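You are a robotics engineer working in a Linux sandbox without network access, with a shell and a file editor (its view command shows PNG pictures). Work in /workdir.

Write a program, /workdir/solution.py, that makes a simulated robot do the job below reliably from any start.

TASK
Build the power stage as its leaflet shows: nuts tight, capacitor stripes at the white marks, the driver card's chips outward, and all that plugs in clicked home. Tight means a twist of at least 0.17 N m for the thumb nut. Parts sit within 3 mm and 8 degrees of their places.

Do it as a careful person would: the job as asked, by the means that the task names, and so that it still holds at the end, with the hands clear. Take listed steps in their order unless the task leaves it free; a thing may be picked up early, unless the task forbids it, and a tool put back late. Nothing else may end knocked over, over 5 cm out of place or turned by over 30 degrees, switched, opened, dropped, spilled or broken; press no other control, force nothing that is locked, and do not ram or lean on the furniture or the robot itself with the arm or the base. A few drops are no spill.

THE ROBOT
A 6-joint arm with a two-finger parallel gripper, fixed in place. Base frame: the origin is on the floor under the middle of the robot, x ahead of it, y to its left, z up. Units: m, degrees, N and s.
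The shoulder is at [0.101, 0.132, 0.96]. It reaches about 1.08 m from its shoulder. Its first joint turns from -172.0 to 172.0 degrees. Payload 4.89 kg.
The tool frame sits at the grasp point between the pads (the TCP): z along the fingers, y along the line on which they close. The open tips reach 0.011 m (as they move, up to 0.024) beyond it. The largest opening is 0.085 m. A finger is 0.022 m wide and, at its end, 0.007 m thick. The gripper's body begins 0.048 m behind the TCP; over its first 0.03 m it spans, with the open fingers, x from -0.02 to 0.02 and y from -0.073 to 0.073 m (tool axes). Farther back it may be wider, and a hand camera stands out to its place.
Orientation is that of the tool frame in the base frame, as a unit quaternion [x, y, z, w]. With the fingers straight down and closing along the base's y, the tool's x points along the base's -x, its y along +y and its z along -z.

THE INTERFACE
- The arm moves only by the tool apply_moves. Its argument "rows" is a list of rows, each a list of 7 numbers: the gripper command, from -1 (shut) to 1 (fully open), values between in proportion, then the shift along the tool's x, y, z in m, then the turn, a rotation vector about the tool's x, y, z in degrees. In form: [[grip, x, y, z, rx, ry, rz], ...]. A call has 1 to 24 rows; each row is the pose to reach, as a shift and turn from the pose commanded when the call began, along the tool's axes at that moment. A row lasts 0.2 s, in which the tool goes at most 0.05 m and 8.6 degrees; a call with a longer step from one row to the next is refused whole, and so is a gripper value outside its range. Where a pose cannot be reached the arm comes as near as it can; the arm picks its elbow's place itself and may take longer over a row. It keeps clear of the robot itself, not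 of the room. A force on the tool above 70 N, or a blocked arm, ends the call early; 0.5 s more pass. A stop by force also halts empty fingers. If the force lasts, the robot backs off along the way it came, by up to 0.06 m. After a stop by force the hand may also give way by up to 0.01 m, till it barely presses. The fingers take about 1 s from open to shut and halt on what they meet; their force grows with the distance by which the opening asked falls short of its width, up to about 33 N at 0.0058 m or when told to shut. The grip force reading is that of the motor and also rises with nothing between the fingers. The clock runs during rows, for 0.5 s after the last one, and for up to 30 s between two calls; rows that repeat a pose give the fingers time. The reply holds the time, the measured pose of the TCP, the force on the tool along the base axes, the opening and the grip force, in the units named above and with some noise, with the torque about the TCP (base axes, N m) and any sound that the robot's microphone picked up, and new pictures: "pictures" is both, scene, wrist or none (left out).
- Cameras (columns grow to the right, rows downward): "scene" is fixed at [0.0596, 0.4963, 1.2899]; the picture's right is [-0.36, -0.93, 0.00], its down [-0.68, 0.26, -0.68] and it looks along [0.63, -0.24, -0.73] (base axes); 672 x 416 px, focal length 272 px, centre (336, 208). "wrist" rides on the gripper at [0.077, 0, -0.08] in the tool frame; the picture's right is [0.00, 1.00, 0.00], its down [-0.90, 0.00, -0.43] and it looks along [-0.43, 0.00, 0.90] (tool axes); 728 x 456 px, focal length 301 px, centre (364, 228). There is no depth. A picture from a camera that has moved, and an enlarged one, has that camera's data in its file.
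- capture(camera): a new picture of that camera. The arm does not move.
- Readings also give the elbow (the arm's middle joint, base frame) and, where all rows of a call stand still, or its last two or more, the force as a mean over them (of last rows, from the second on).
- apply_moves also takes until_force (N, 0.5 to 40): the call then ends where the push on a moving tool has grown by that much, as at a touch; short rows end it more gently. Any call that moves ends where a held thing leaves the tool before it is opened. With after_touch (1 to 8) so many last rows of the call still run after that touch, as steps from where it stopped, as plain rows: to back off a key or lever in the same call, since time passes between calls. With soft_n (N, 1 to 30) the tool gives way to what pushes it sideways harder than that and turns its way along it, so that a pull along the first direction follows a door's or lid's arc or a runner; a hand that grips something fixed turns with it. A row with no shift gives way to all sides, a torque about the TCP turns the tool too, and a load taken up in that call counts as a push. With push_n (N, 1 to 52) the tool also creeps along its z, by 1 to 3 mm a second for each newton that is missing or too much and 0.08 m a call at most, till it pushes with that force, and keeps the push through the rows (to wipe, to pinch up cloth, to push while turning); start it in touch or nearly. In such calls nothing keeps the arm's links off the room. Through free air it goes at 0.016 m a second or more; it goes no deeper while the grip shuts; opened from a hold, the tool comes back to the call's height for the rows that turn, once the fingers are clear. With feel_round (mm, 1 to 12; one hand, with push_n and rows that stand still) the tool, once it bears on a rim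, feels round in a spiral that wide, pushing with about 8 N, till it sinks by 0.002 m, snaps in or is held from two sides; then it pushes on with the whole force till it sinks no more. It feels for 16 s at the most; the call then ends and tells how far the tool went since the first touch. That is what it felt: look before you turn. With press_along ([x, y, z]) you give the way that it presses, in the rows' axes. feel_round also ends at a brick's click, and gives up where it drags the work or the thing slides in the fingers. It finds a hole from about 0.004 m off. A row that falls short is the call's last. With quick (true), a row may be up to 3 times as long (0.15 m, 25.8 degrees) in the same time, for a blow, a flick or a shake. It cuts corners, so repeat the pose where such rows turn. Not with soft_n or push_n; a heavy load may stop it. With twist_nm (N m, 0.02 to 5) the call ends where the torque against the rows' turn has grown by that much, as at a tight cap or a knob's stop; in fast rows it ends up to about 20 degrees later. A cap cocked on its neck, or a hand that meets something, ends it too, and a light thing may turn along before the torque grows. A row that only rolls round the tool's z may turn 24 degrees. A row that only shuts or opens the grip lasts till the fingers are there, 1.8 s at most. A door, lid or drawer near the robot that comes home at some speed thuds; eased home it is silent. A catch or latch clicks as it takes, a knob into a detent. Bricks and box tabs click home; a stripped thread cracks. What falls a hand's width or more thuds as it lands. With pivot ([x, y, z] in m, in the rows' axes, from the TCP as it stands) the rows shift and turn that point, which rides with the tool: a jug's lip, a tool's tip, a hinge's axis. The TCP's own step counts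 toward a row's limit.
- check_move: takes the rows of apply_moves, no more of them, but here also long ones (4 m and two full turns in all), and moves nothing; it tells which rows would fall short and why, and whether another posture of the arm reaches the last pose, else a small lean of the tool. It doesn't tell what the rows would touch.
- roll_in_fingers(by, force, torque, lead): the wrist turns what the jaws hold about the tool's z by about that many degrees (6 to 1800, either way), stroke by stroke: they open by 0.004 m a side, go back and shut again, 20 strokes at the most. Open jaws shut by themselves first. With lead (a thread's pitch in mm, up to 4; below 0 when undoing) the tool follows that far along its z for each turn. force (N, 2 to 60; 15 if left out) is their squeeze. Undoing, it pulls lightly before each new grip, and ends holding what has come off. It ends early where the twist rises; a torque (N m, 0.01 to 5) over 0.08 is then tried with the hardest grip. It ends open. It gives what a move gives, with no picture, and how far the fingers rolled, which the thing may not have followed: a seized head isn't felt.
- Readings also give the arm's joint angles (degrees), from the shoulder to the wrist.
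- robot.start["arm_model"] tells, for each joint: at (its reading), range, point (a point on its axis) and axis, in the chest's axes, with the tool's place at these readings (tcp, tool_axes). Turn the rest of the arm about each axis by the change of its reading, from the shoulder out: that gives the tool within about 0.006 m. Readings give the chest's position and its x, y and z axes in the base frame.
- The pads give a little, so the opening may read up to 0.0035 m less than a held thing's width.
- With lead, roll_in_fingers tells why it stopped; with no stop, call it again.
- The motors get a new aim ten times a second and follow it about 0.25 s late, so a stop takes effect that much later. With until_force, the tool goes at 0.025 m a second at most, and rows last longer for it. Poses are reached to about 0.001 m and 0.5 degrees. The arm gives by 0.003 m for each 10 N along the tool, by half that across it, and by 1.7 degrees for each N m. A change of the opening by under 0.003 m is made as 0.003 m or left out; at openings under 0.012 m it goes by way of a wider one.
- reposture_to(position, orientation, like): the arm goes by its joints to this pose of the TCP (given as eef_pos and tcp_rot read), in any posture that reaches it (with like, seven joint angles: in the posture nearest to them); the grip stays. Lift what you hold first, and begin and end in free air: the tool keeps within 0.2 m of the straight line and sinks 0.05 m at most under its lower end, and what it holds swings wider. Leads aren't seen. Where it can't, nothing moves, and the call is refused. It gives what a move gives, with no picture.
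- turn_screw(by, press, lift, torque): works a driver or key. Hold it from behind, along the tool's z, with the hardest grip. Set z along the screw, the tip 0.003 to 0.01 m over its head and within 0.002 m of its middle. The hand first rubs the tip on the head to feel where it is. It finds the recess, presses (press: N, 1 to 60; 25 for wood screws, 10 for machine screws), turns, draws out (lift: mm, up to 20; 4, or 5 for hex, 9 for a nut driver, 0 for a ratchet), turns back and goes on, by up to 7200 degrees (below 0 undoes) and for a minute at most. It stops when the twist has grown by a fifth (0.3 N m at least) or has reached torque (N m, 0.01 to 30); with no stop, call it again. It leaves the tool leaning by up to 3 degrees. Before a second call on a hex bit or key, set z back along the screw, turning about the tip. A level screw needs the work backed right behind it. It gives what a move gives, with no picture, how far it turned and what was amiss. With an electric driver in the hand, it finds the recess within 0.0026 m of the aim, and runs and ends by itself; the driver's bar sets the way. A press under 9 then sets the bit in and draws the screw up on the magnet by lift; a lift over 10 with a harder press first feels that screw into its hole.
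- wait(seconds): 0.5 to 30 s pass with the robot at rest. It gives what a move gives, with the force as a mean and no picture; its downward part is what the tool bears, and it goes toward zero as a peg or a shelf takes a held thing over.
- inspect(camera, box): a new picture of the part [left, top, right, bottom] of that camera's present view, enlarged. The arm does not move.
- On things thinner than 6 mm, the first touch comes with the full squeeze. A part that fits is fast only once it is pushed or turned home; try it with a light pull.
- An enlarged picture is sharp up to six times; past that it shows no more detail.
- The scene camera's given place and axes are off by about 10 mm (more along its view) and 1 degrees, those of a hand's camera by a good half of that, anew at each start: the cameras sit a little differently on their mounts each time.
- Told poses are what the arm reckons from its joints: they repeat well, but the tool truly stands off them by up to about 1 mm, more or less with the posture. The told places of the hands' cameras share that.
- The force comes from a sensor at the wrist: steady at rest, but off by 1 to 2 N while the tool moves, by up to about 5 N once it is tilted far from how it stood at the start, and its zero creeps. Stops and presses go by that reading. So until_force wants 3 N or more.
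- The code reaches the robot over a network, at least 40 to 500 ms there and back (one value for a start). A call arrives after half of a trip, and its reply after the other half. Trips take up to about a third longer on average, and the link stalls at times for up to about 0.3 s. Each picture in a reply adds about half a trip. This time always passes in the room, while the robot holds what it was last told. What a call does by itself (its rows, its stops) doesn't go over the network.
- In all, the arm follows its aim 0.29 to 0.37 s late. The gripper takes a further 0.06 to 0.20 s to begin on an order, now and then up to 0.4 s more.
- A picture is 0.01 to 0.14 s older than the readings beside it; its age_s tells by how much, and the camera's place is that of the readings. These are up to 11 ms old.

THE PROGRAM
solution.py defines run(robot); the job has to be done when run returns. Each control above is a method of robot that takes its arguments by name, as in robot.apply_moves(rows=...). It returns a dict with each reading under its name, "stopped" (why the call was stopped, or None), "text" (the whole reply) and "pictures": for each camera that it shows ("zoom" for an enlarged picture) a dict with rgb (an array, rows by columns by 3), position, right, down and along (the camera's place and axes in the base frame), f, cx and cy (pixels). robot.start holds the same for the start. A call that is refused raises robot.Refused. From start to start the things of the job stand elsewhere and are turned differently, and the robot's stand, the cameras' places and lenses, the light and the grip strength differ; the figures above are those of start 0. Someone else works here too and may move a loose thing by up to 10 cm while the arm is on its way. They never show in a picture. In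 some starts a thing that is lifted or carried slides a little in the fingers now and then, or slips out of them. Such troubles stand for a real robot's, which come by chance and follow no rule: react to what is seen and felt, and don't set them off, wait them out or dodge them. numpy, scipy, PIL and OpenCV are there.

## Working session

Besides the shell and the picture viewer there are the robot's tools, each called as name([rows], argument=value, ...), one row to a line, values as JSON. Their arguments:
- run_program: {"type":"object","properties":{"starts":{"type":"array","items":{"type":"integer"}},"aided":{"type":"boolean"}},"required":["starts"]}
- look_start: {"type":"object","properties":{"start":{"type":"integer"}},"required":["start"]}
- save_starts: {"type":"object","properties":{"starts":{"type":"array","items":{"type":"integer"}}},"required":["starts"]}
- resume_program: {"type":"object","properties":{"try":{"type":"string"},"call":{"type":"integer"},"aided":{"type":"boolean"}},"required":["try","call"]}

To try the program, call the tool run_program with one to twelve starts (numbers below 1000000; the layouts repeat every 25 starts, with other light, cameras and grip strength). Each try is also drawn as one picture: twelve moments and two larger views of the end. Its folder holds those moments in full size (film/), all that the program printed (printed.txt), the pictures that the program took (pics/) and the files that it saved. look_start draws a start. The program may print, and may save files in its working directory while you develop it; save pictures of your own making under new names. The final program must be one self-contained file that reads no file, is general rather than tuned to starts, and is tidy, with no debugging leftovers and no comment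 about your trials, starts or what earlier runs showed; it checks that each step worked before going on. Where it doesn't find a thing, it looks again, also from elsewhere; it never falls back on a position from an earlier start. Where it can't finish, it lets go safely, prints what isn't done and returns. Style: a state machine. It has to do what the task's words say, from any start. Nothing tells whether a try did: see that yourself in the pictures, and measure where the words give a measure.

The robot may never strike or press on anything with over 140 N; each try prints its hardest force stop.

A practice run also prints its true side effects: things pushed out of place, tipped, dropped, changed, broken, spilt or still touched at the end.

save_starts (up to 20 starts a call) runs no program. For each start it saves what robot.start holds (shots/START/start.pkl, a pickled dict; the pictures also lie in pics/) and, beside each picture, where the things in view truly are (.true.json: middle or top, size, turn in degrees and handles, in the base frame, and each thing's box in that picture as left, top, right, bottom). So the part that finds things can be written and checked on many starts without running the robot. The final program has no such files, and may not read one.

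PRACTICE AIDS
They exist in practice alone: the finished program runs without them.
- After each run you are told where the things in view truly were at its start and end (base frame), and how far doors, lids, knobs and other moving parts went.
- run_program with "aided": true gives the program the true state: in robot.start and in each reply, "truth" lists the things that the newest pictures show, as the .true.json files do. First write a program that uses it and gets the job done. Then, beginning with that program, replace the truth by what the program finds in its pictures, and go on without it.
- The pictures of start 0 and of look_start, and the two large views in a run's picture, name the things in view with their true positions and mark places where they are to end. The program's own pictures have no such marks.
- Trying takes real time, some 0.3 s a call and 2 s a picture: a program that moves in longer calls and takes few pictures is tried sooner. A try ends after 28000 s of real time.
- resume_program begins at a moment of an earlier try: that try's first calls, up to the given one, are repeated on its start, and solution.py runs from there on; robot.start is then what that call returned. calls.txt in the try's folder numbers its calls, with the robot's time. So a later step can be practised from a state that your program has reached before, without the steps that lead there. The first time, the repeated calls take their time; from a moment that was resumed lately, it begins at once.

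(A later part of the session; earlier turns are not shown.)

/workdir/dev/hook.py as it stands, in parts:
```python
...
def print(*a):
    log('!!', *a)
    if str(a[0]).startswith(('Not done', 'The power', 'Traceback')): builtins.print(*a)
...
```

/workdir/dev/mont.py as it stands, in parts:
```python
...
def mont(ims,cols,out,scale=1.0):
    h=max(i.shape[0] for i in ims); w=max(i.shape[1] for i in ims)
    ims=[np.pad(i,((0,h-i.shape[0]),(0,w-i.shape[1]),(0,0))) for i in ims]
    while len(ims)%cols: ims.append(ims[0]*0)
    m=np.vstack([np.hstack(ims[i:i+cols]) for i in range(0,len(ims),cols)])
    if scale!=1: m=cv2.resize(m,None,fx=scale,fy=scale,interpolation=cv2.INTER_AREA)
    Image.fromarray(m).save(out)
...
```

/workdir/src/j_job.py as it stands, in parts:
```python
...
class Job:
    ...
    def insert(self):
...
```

```bash
cd /workdir && cat dev/ends.py && python3 dev/ends.py 060 1000 1026 1052 1078 1104 1130 && cp pics/m.png pics/m1.png && python3 dev/ends.py 060 1156 1182 1208 1234 1260 1286 && cp pics/m.png pics/m2.png; ls runs/060_start1000 runs/060_start1000/film
```

```text
"""ends.py RUN [starts]: per start, the wide view of the closing inspection that best shows the board half"""
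import sys,glob,os,cv2,json,numpy as np
from PIL import Image
sys.path.insert(0,'/workdir/dev'); from mont import mont
ims=[]
for r in sorted(glob.glob(f'/workdir/runs/{sys.argv[1]}_start*'),key=lambda r:int(r.split('start')[1])):
    if len(sys.argv)>2 and r.split('start')[1] not in sys.argv[2:]: continue
    P=sorted(glob.glob(r+'/pics/*_zoom.png'),key=lambda p:int(os.path.basename(p).split('_')[0]))
    f=lambda p:json.load(open(p[:-3]+'json'))['f']
    P=[p for p in P if abs(f(p)/301-1.7)<0.12][-2:]
    def spread(p):
        im=np.array(Image.open(p).convert('RGB')).astype(int); m=(im[...,1]>im[...,0]+25)&(im[...,1]>im[...,2]+8)
        return np.nonzero(m)[1].mean()
    p=min(P,key=spread)
    im=np.ascontiguousarray(np.array(Image.open(p).convert('RGB'))[::-1,::-1]); cv2.putText(im,r.split('_')[-1],(5,24),0,.9,(255,255,0),2); ims.append(im)
mont(ims,4 if len(ims)>6 else 2,'/workdir/pics/m.png',0.66 if len(ims)>6 else 0.9)
runs/060_start1000:
calls.txt
film
film.png
pics
printed.txt
solution.py

runs/060_start1000/film:
00_0s.png
01_70s.png
02_95s.png
03_139s.png
04_203s.png
05_256s.png
06_489s.png
07_695s.png
08_1030s.png
09_1475s.png
10_1639s.png
11_1900s.png
```

View /workdir/pics/m1.png

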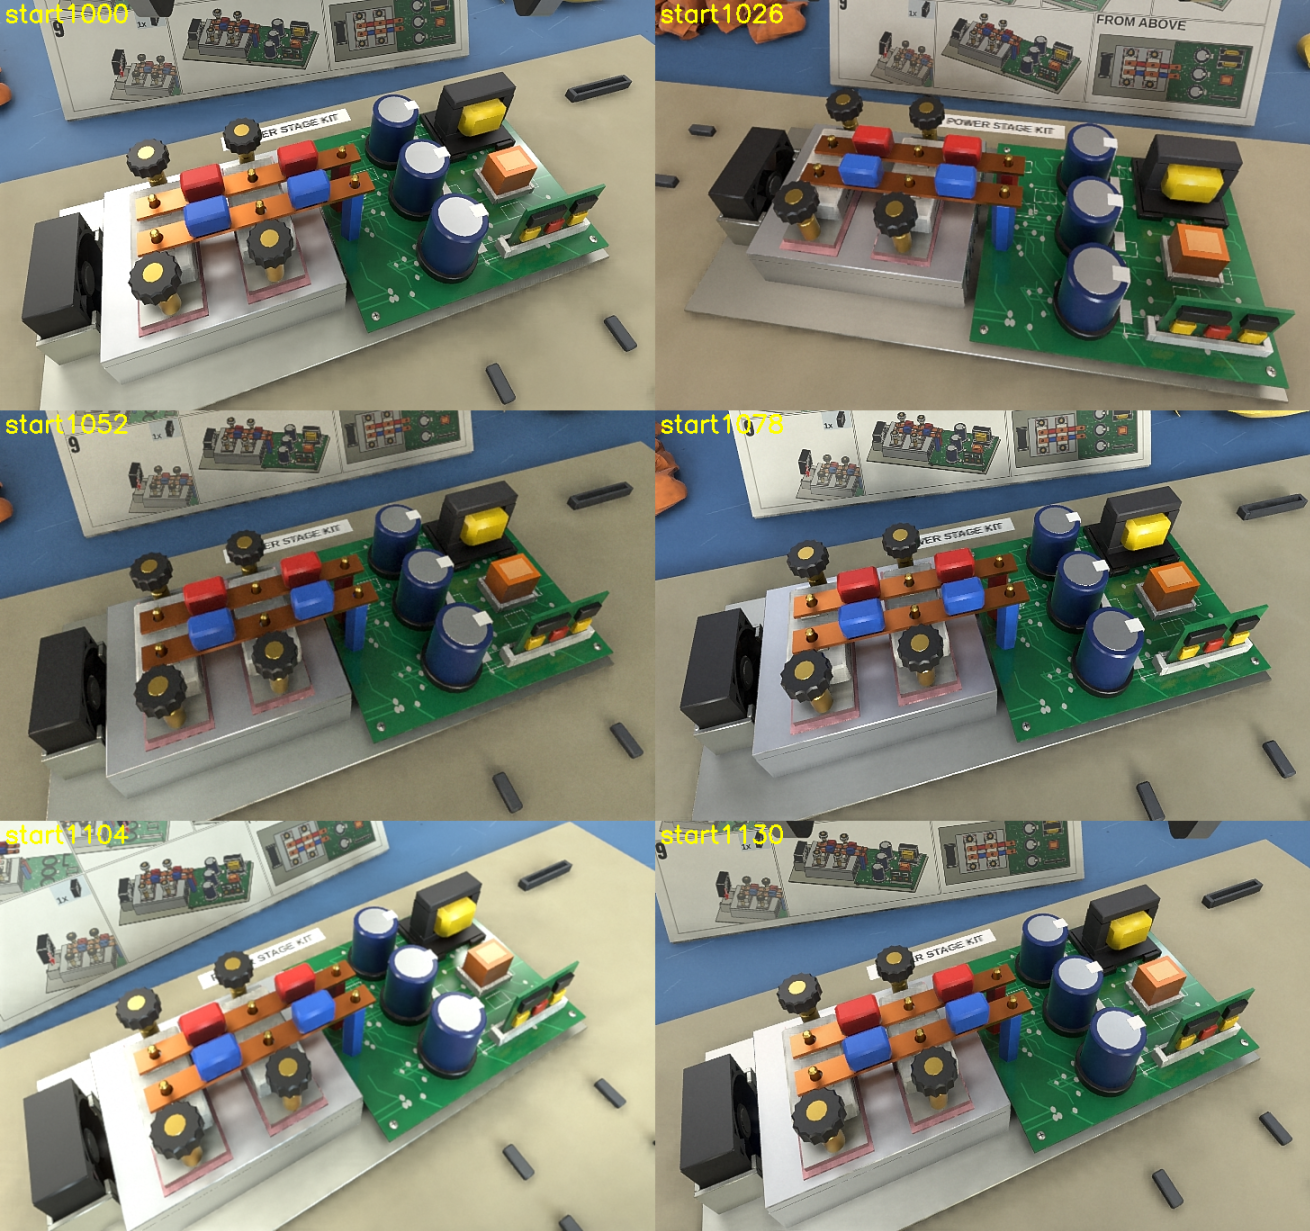

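View /workdir/pics/m2.png

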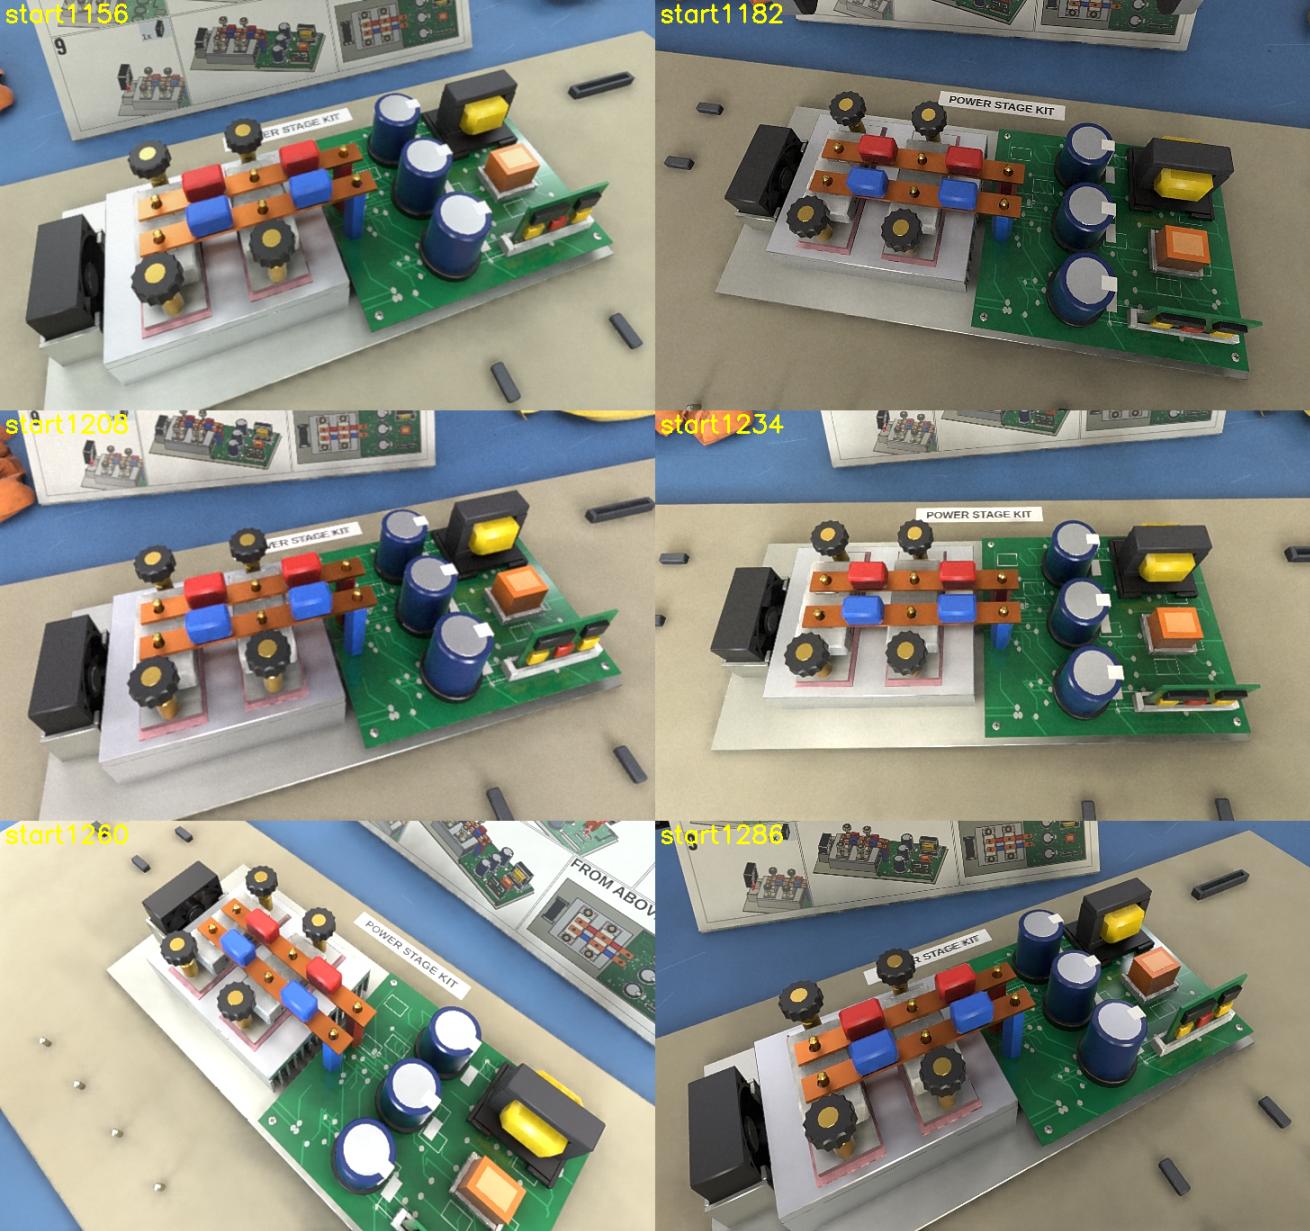

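```bash
cd /workdir && ls runs/060_start1260/pics | tail -12; python3 - <<'E'
import glob,os,sys,numpy as np
from PIL import Image
sys.path.insert(0,'dev'); from mont import mont
P=sorted(glob.glob('runs/060_start1260/pics/*_zoom.png'),key=lambda p:int(os.path.basename(p).split('_')[0]))[-6:]
print(P)
mont([np.ascontiguousarray(np.array(Image.open(p).convert('RGB'))[::-1,::-1]) for p in P],3,'pics/m.png',0.66)
E
sed -n 1,3p runs/060_start1156/calls.txt; grep -n "roll_in" runs/060_start1156/calls.txt | cut -c1-200
```

```text
593_zoom.json
593_zoom.png
600_zoom.json
600_zoom.png
602_zoom.json
602_zoom.png
610_zoom.json
610_zoom.png
612_zoom.json
612_zoom.png
614_zoom.json
614_zoom.png
['runs/060_start1260/pics/593_zoom.png', 'runs/060_start1260/pics/600_zoom.png', 'runs/060_start1260/pics/602_zoom.png', 'runs/060_start1260/pics/610_zoom.png', 'runs/060_start1260/pics/612_zoom.png', 'runs/060_start1260/pics/614_zoom.png']
1 3.7 s apply_moves
2 4.2 s inspect
3 9.2 s apply_moves
216:216 586.8 s roll_in_fingers
218:218 642.8 s roll_in_fingers
220:220 699.2 s roll_in_fingers
222:222 715.3 s roll_in_fingers
284:284 919.9 s roll_in_fingers
286:286 975.3 s roll_in_fingers
288:288 1033.2 s roll_in_fingers
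290:290 1048.9 s roll_in_fingers
395:395 1341.6 s roll_in_fingers
397:397 1398.0 s roll_in_fingers
399:399 1453.7 s roll_in_fingers
401:401 1470.0 s roll_in_fingers
444:444 1622.4 s roll_in_fingers
446:446 1679.0 s roll_in_fingers
448:448 1735.1 s roll_in_fingers
450:450 1750.4 s roll_in_fingers
```

View /workdir/pics/m.png

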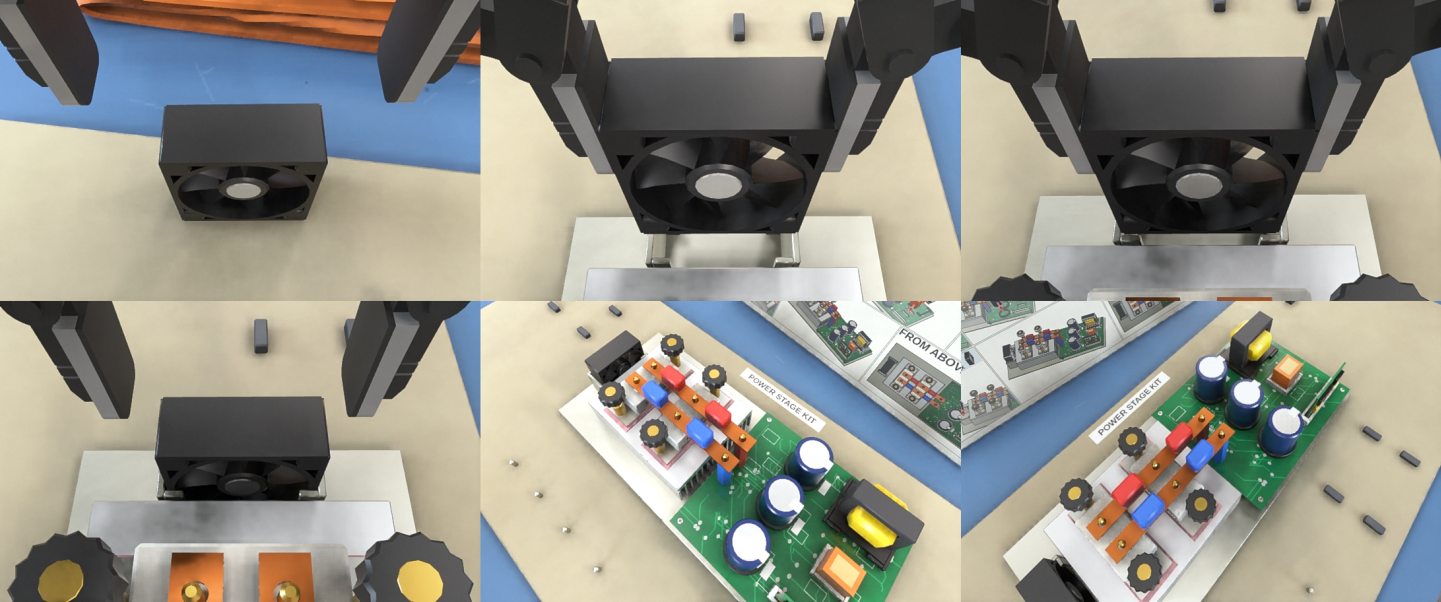

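```bash
cd /workdir && python3 - <<'E'
import glob,os,sys,numpy as np,cv2
from PIL import Image
sys.path.insert(0,'dev'); from mont import mont
P=sorted(glob.glob('runs/060_start1260/pics/*_zoom.png'),key=lambda p:int(os.path.basename(p).split('_')[0]))
L=lambda p:np.ascontiguousarray(np.array(Image.open(p).convert('RGB'))[::-1,::-1])
last=L(P[-1]); crop=cv2.resize(last[40:268,380:744],(728,456),interpolation=cv2.INTER_CUBIC)
print(P[-11:-7])
mont([L(p) for p in P[-11:-8]]+[crop],2,'pics/m.png',0.8)
E
python3 - <<'E'
import glob,os,sys,numpy as np,cv2
from PIL import Image
sys.path.insert(0,'/workdir/dev'); from mont import mont
P=sorted(glob.glob('/workdir/runs/060_start1156/pics/*_zoom.png'),key=lambda p:int(os.path.basename(p).split('_')[0]))
n=lambda p:int(os.path.basename(p).split('_')[0])
P=[p for p in P if 315<n(p)<440]
print([n(p) for p in P])
ims=[]
for p in P:
    im=np.ascontiguousarray(np.array(Image.open(p).convert('RGB'))[::-1,::-1]); cv2.putText(im,str(n(p)),(5,44),0,1.6,(255,0,0),3); ims.append(im)
mont(ims,6,'/workdir/pics/m3.png',0.38)
E
```

```text
['runs/060_start1260/pics/577_zoom.png', 'runs/060_start1260/pics/579_zoom.png', 'runs/060_start1260/pics/586_zoom.png', 'runs/060_start1260/pics/588_zoom.png']
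[316, 318, 326, 340, 342, 344, 346, 348, 350, 352, 354, 356, 359, 361, 363, 371, 373, 375, 383, 386, 392, 394, 406, 408, 410, 413, 415, 417, 419, 421, 423, 425, 427, 434, 436]
```

View /workdir/pics/m.png

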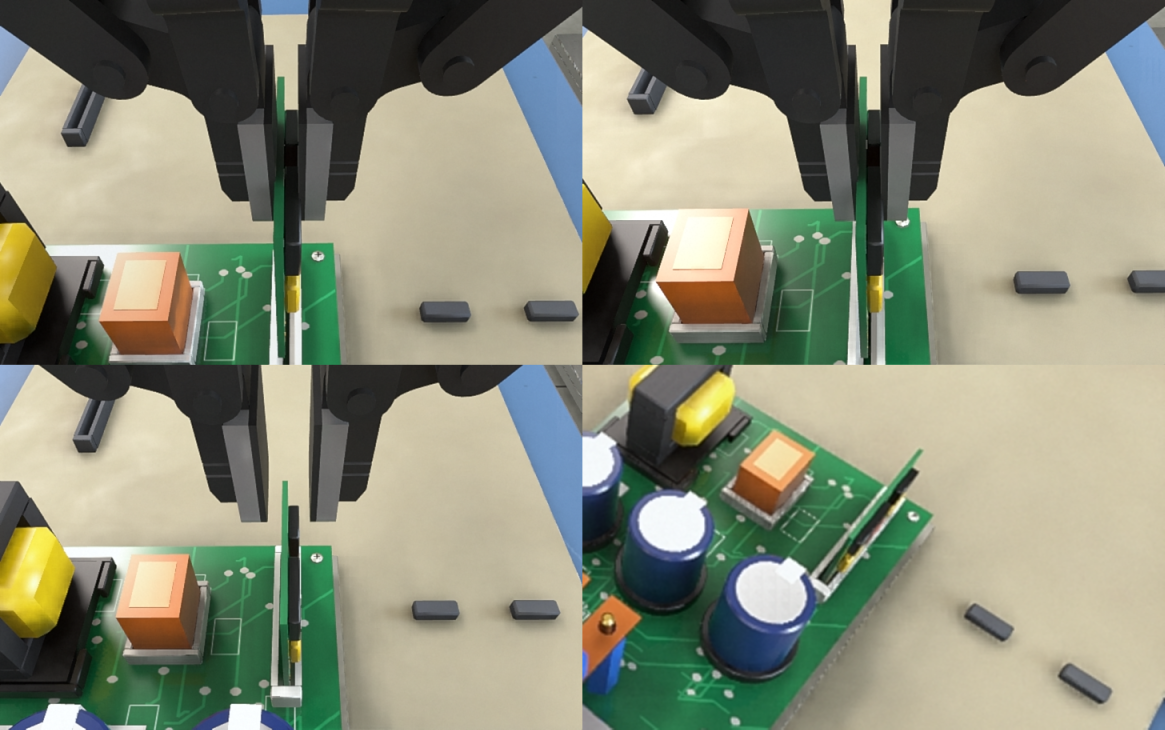

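View /workdir/pics/m3.png

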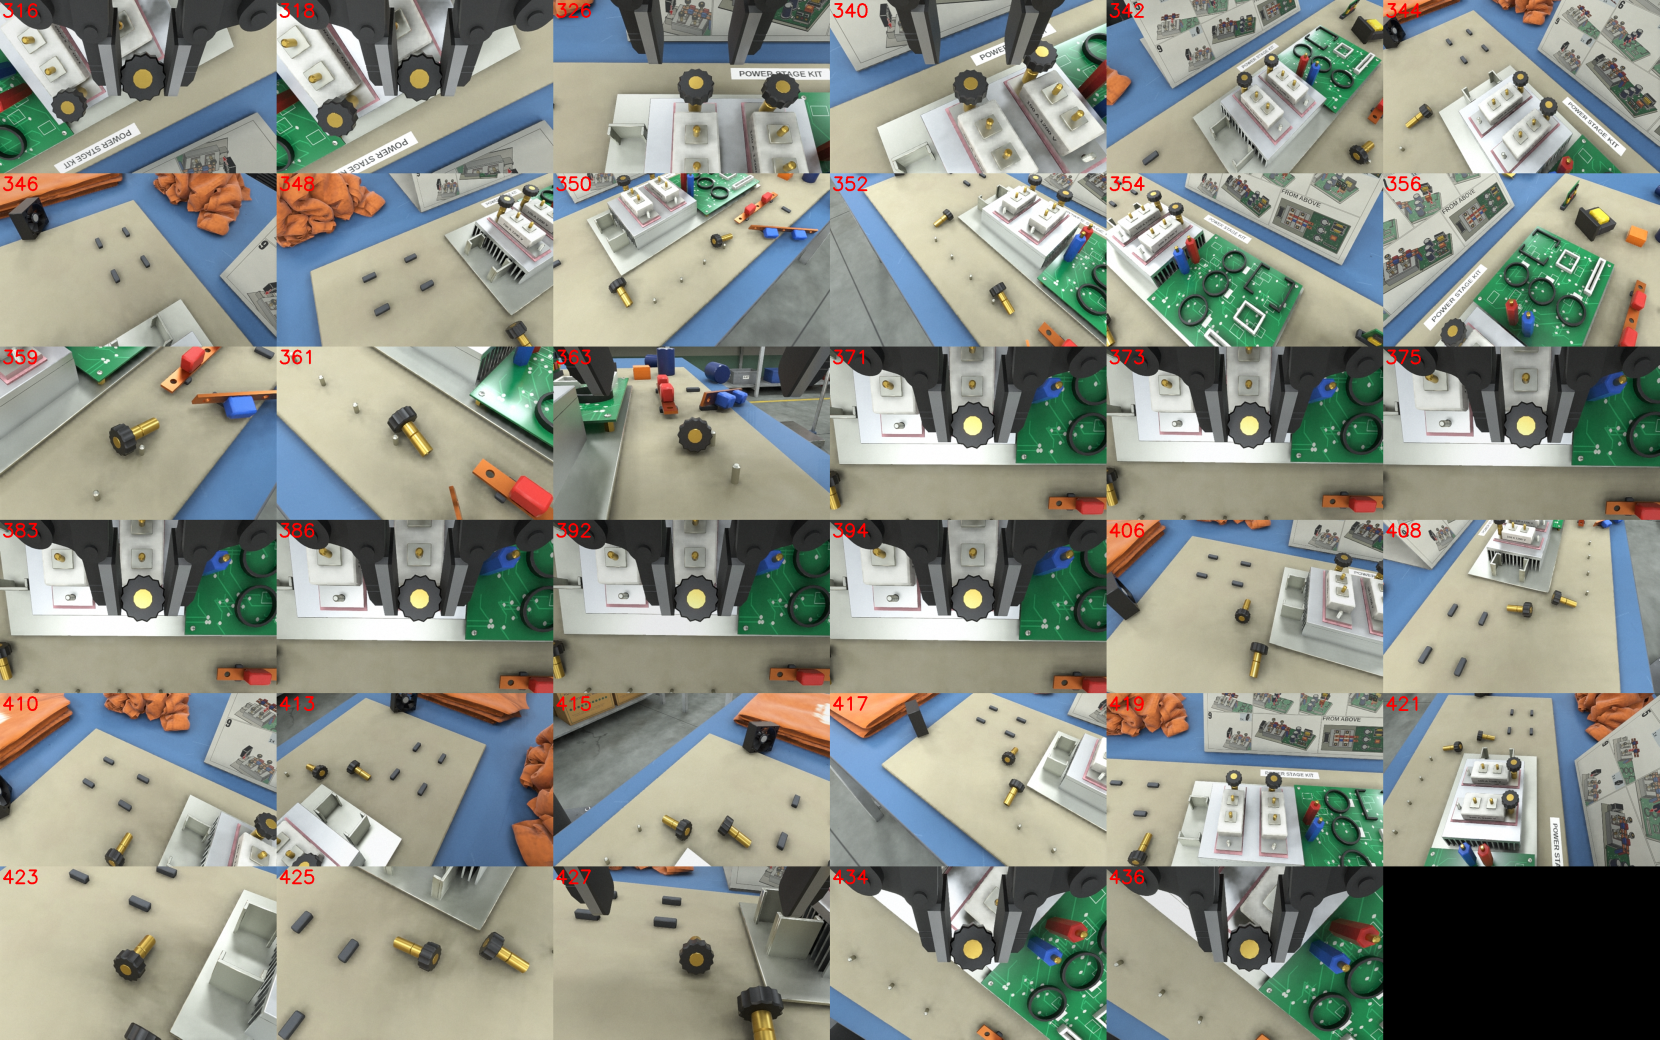

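```bash
cd /workdir && cmp solution.py final_060.py && cmp solution.py runs/060_start1000/solution.py && echo same; ls runs | tail -3; python3 -c "print([s%25 for s in [2012,2038,2064,2090,2116,2142,2168,2194,2220,2246,2272,2298]])"
```

```text
same
060_start1234
060_start1260
060_start1286
[12, 13, 14, 15, 16, 17, 18, 19, 20, 21, 22, 23]
```

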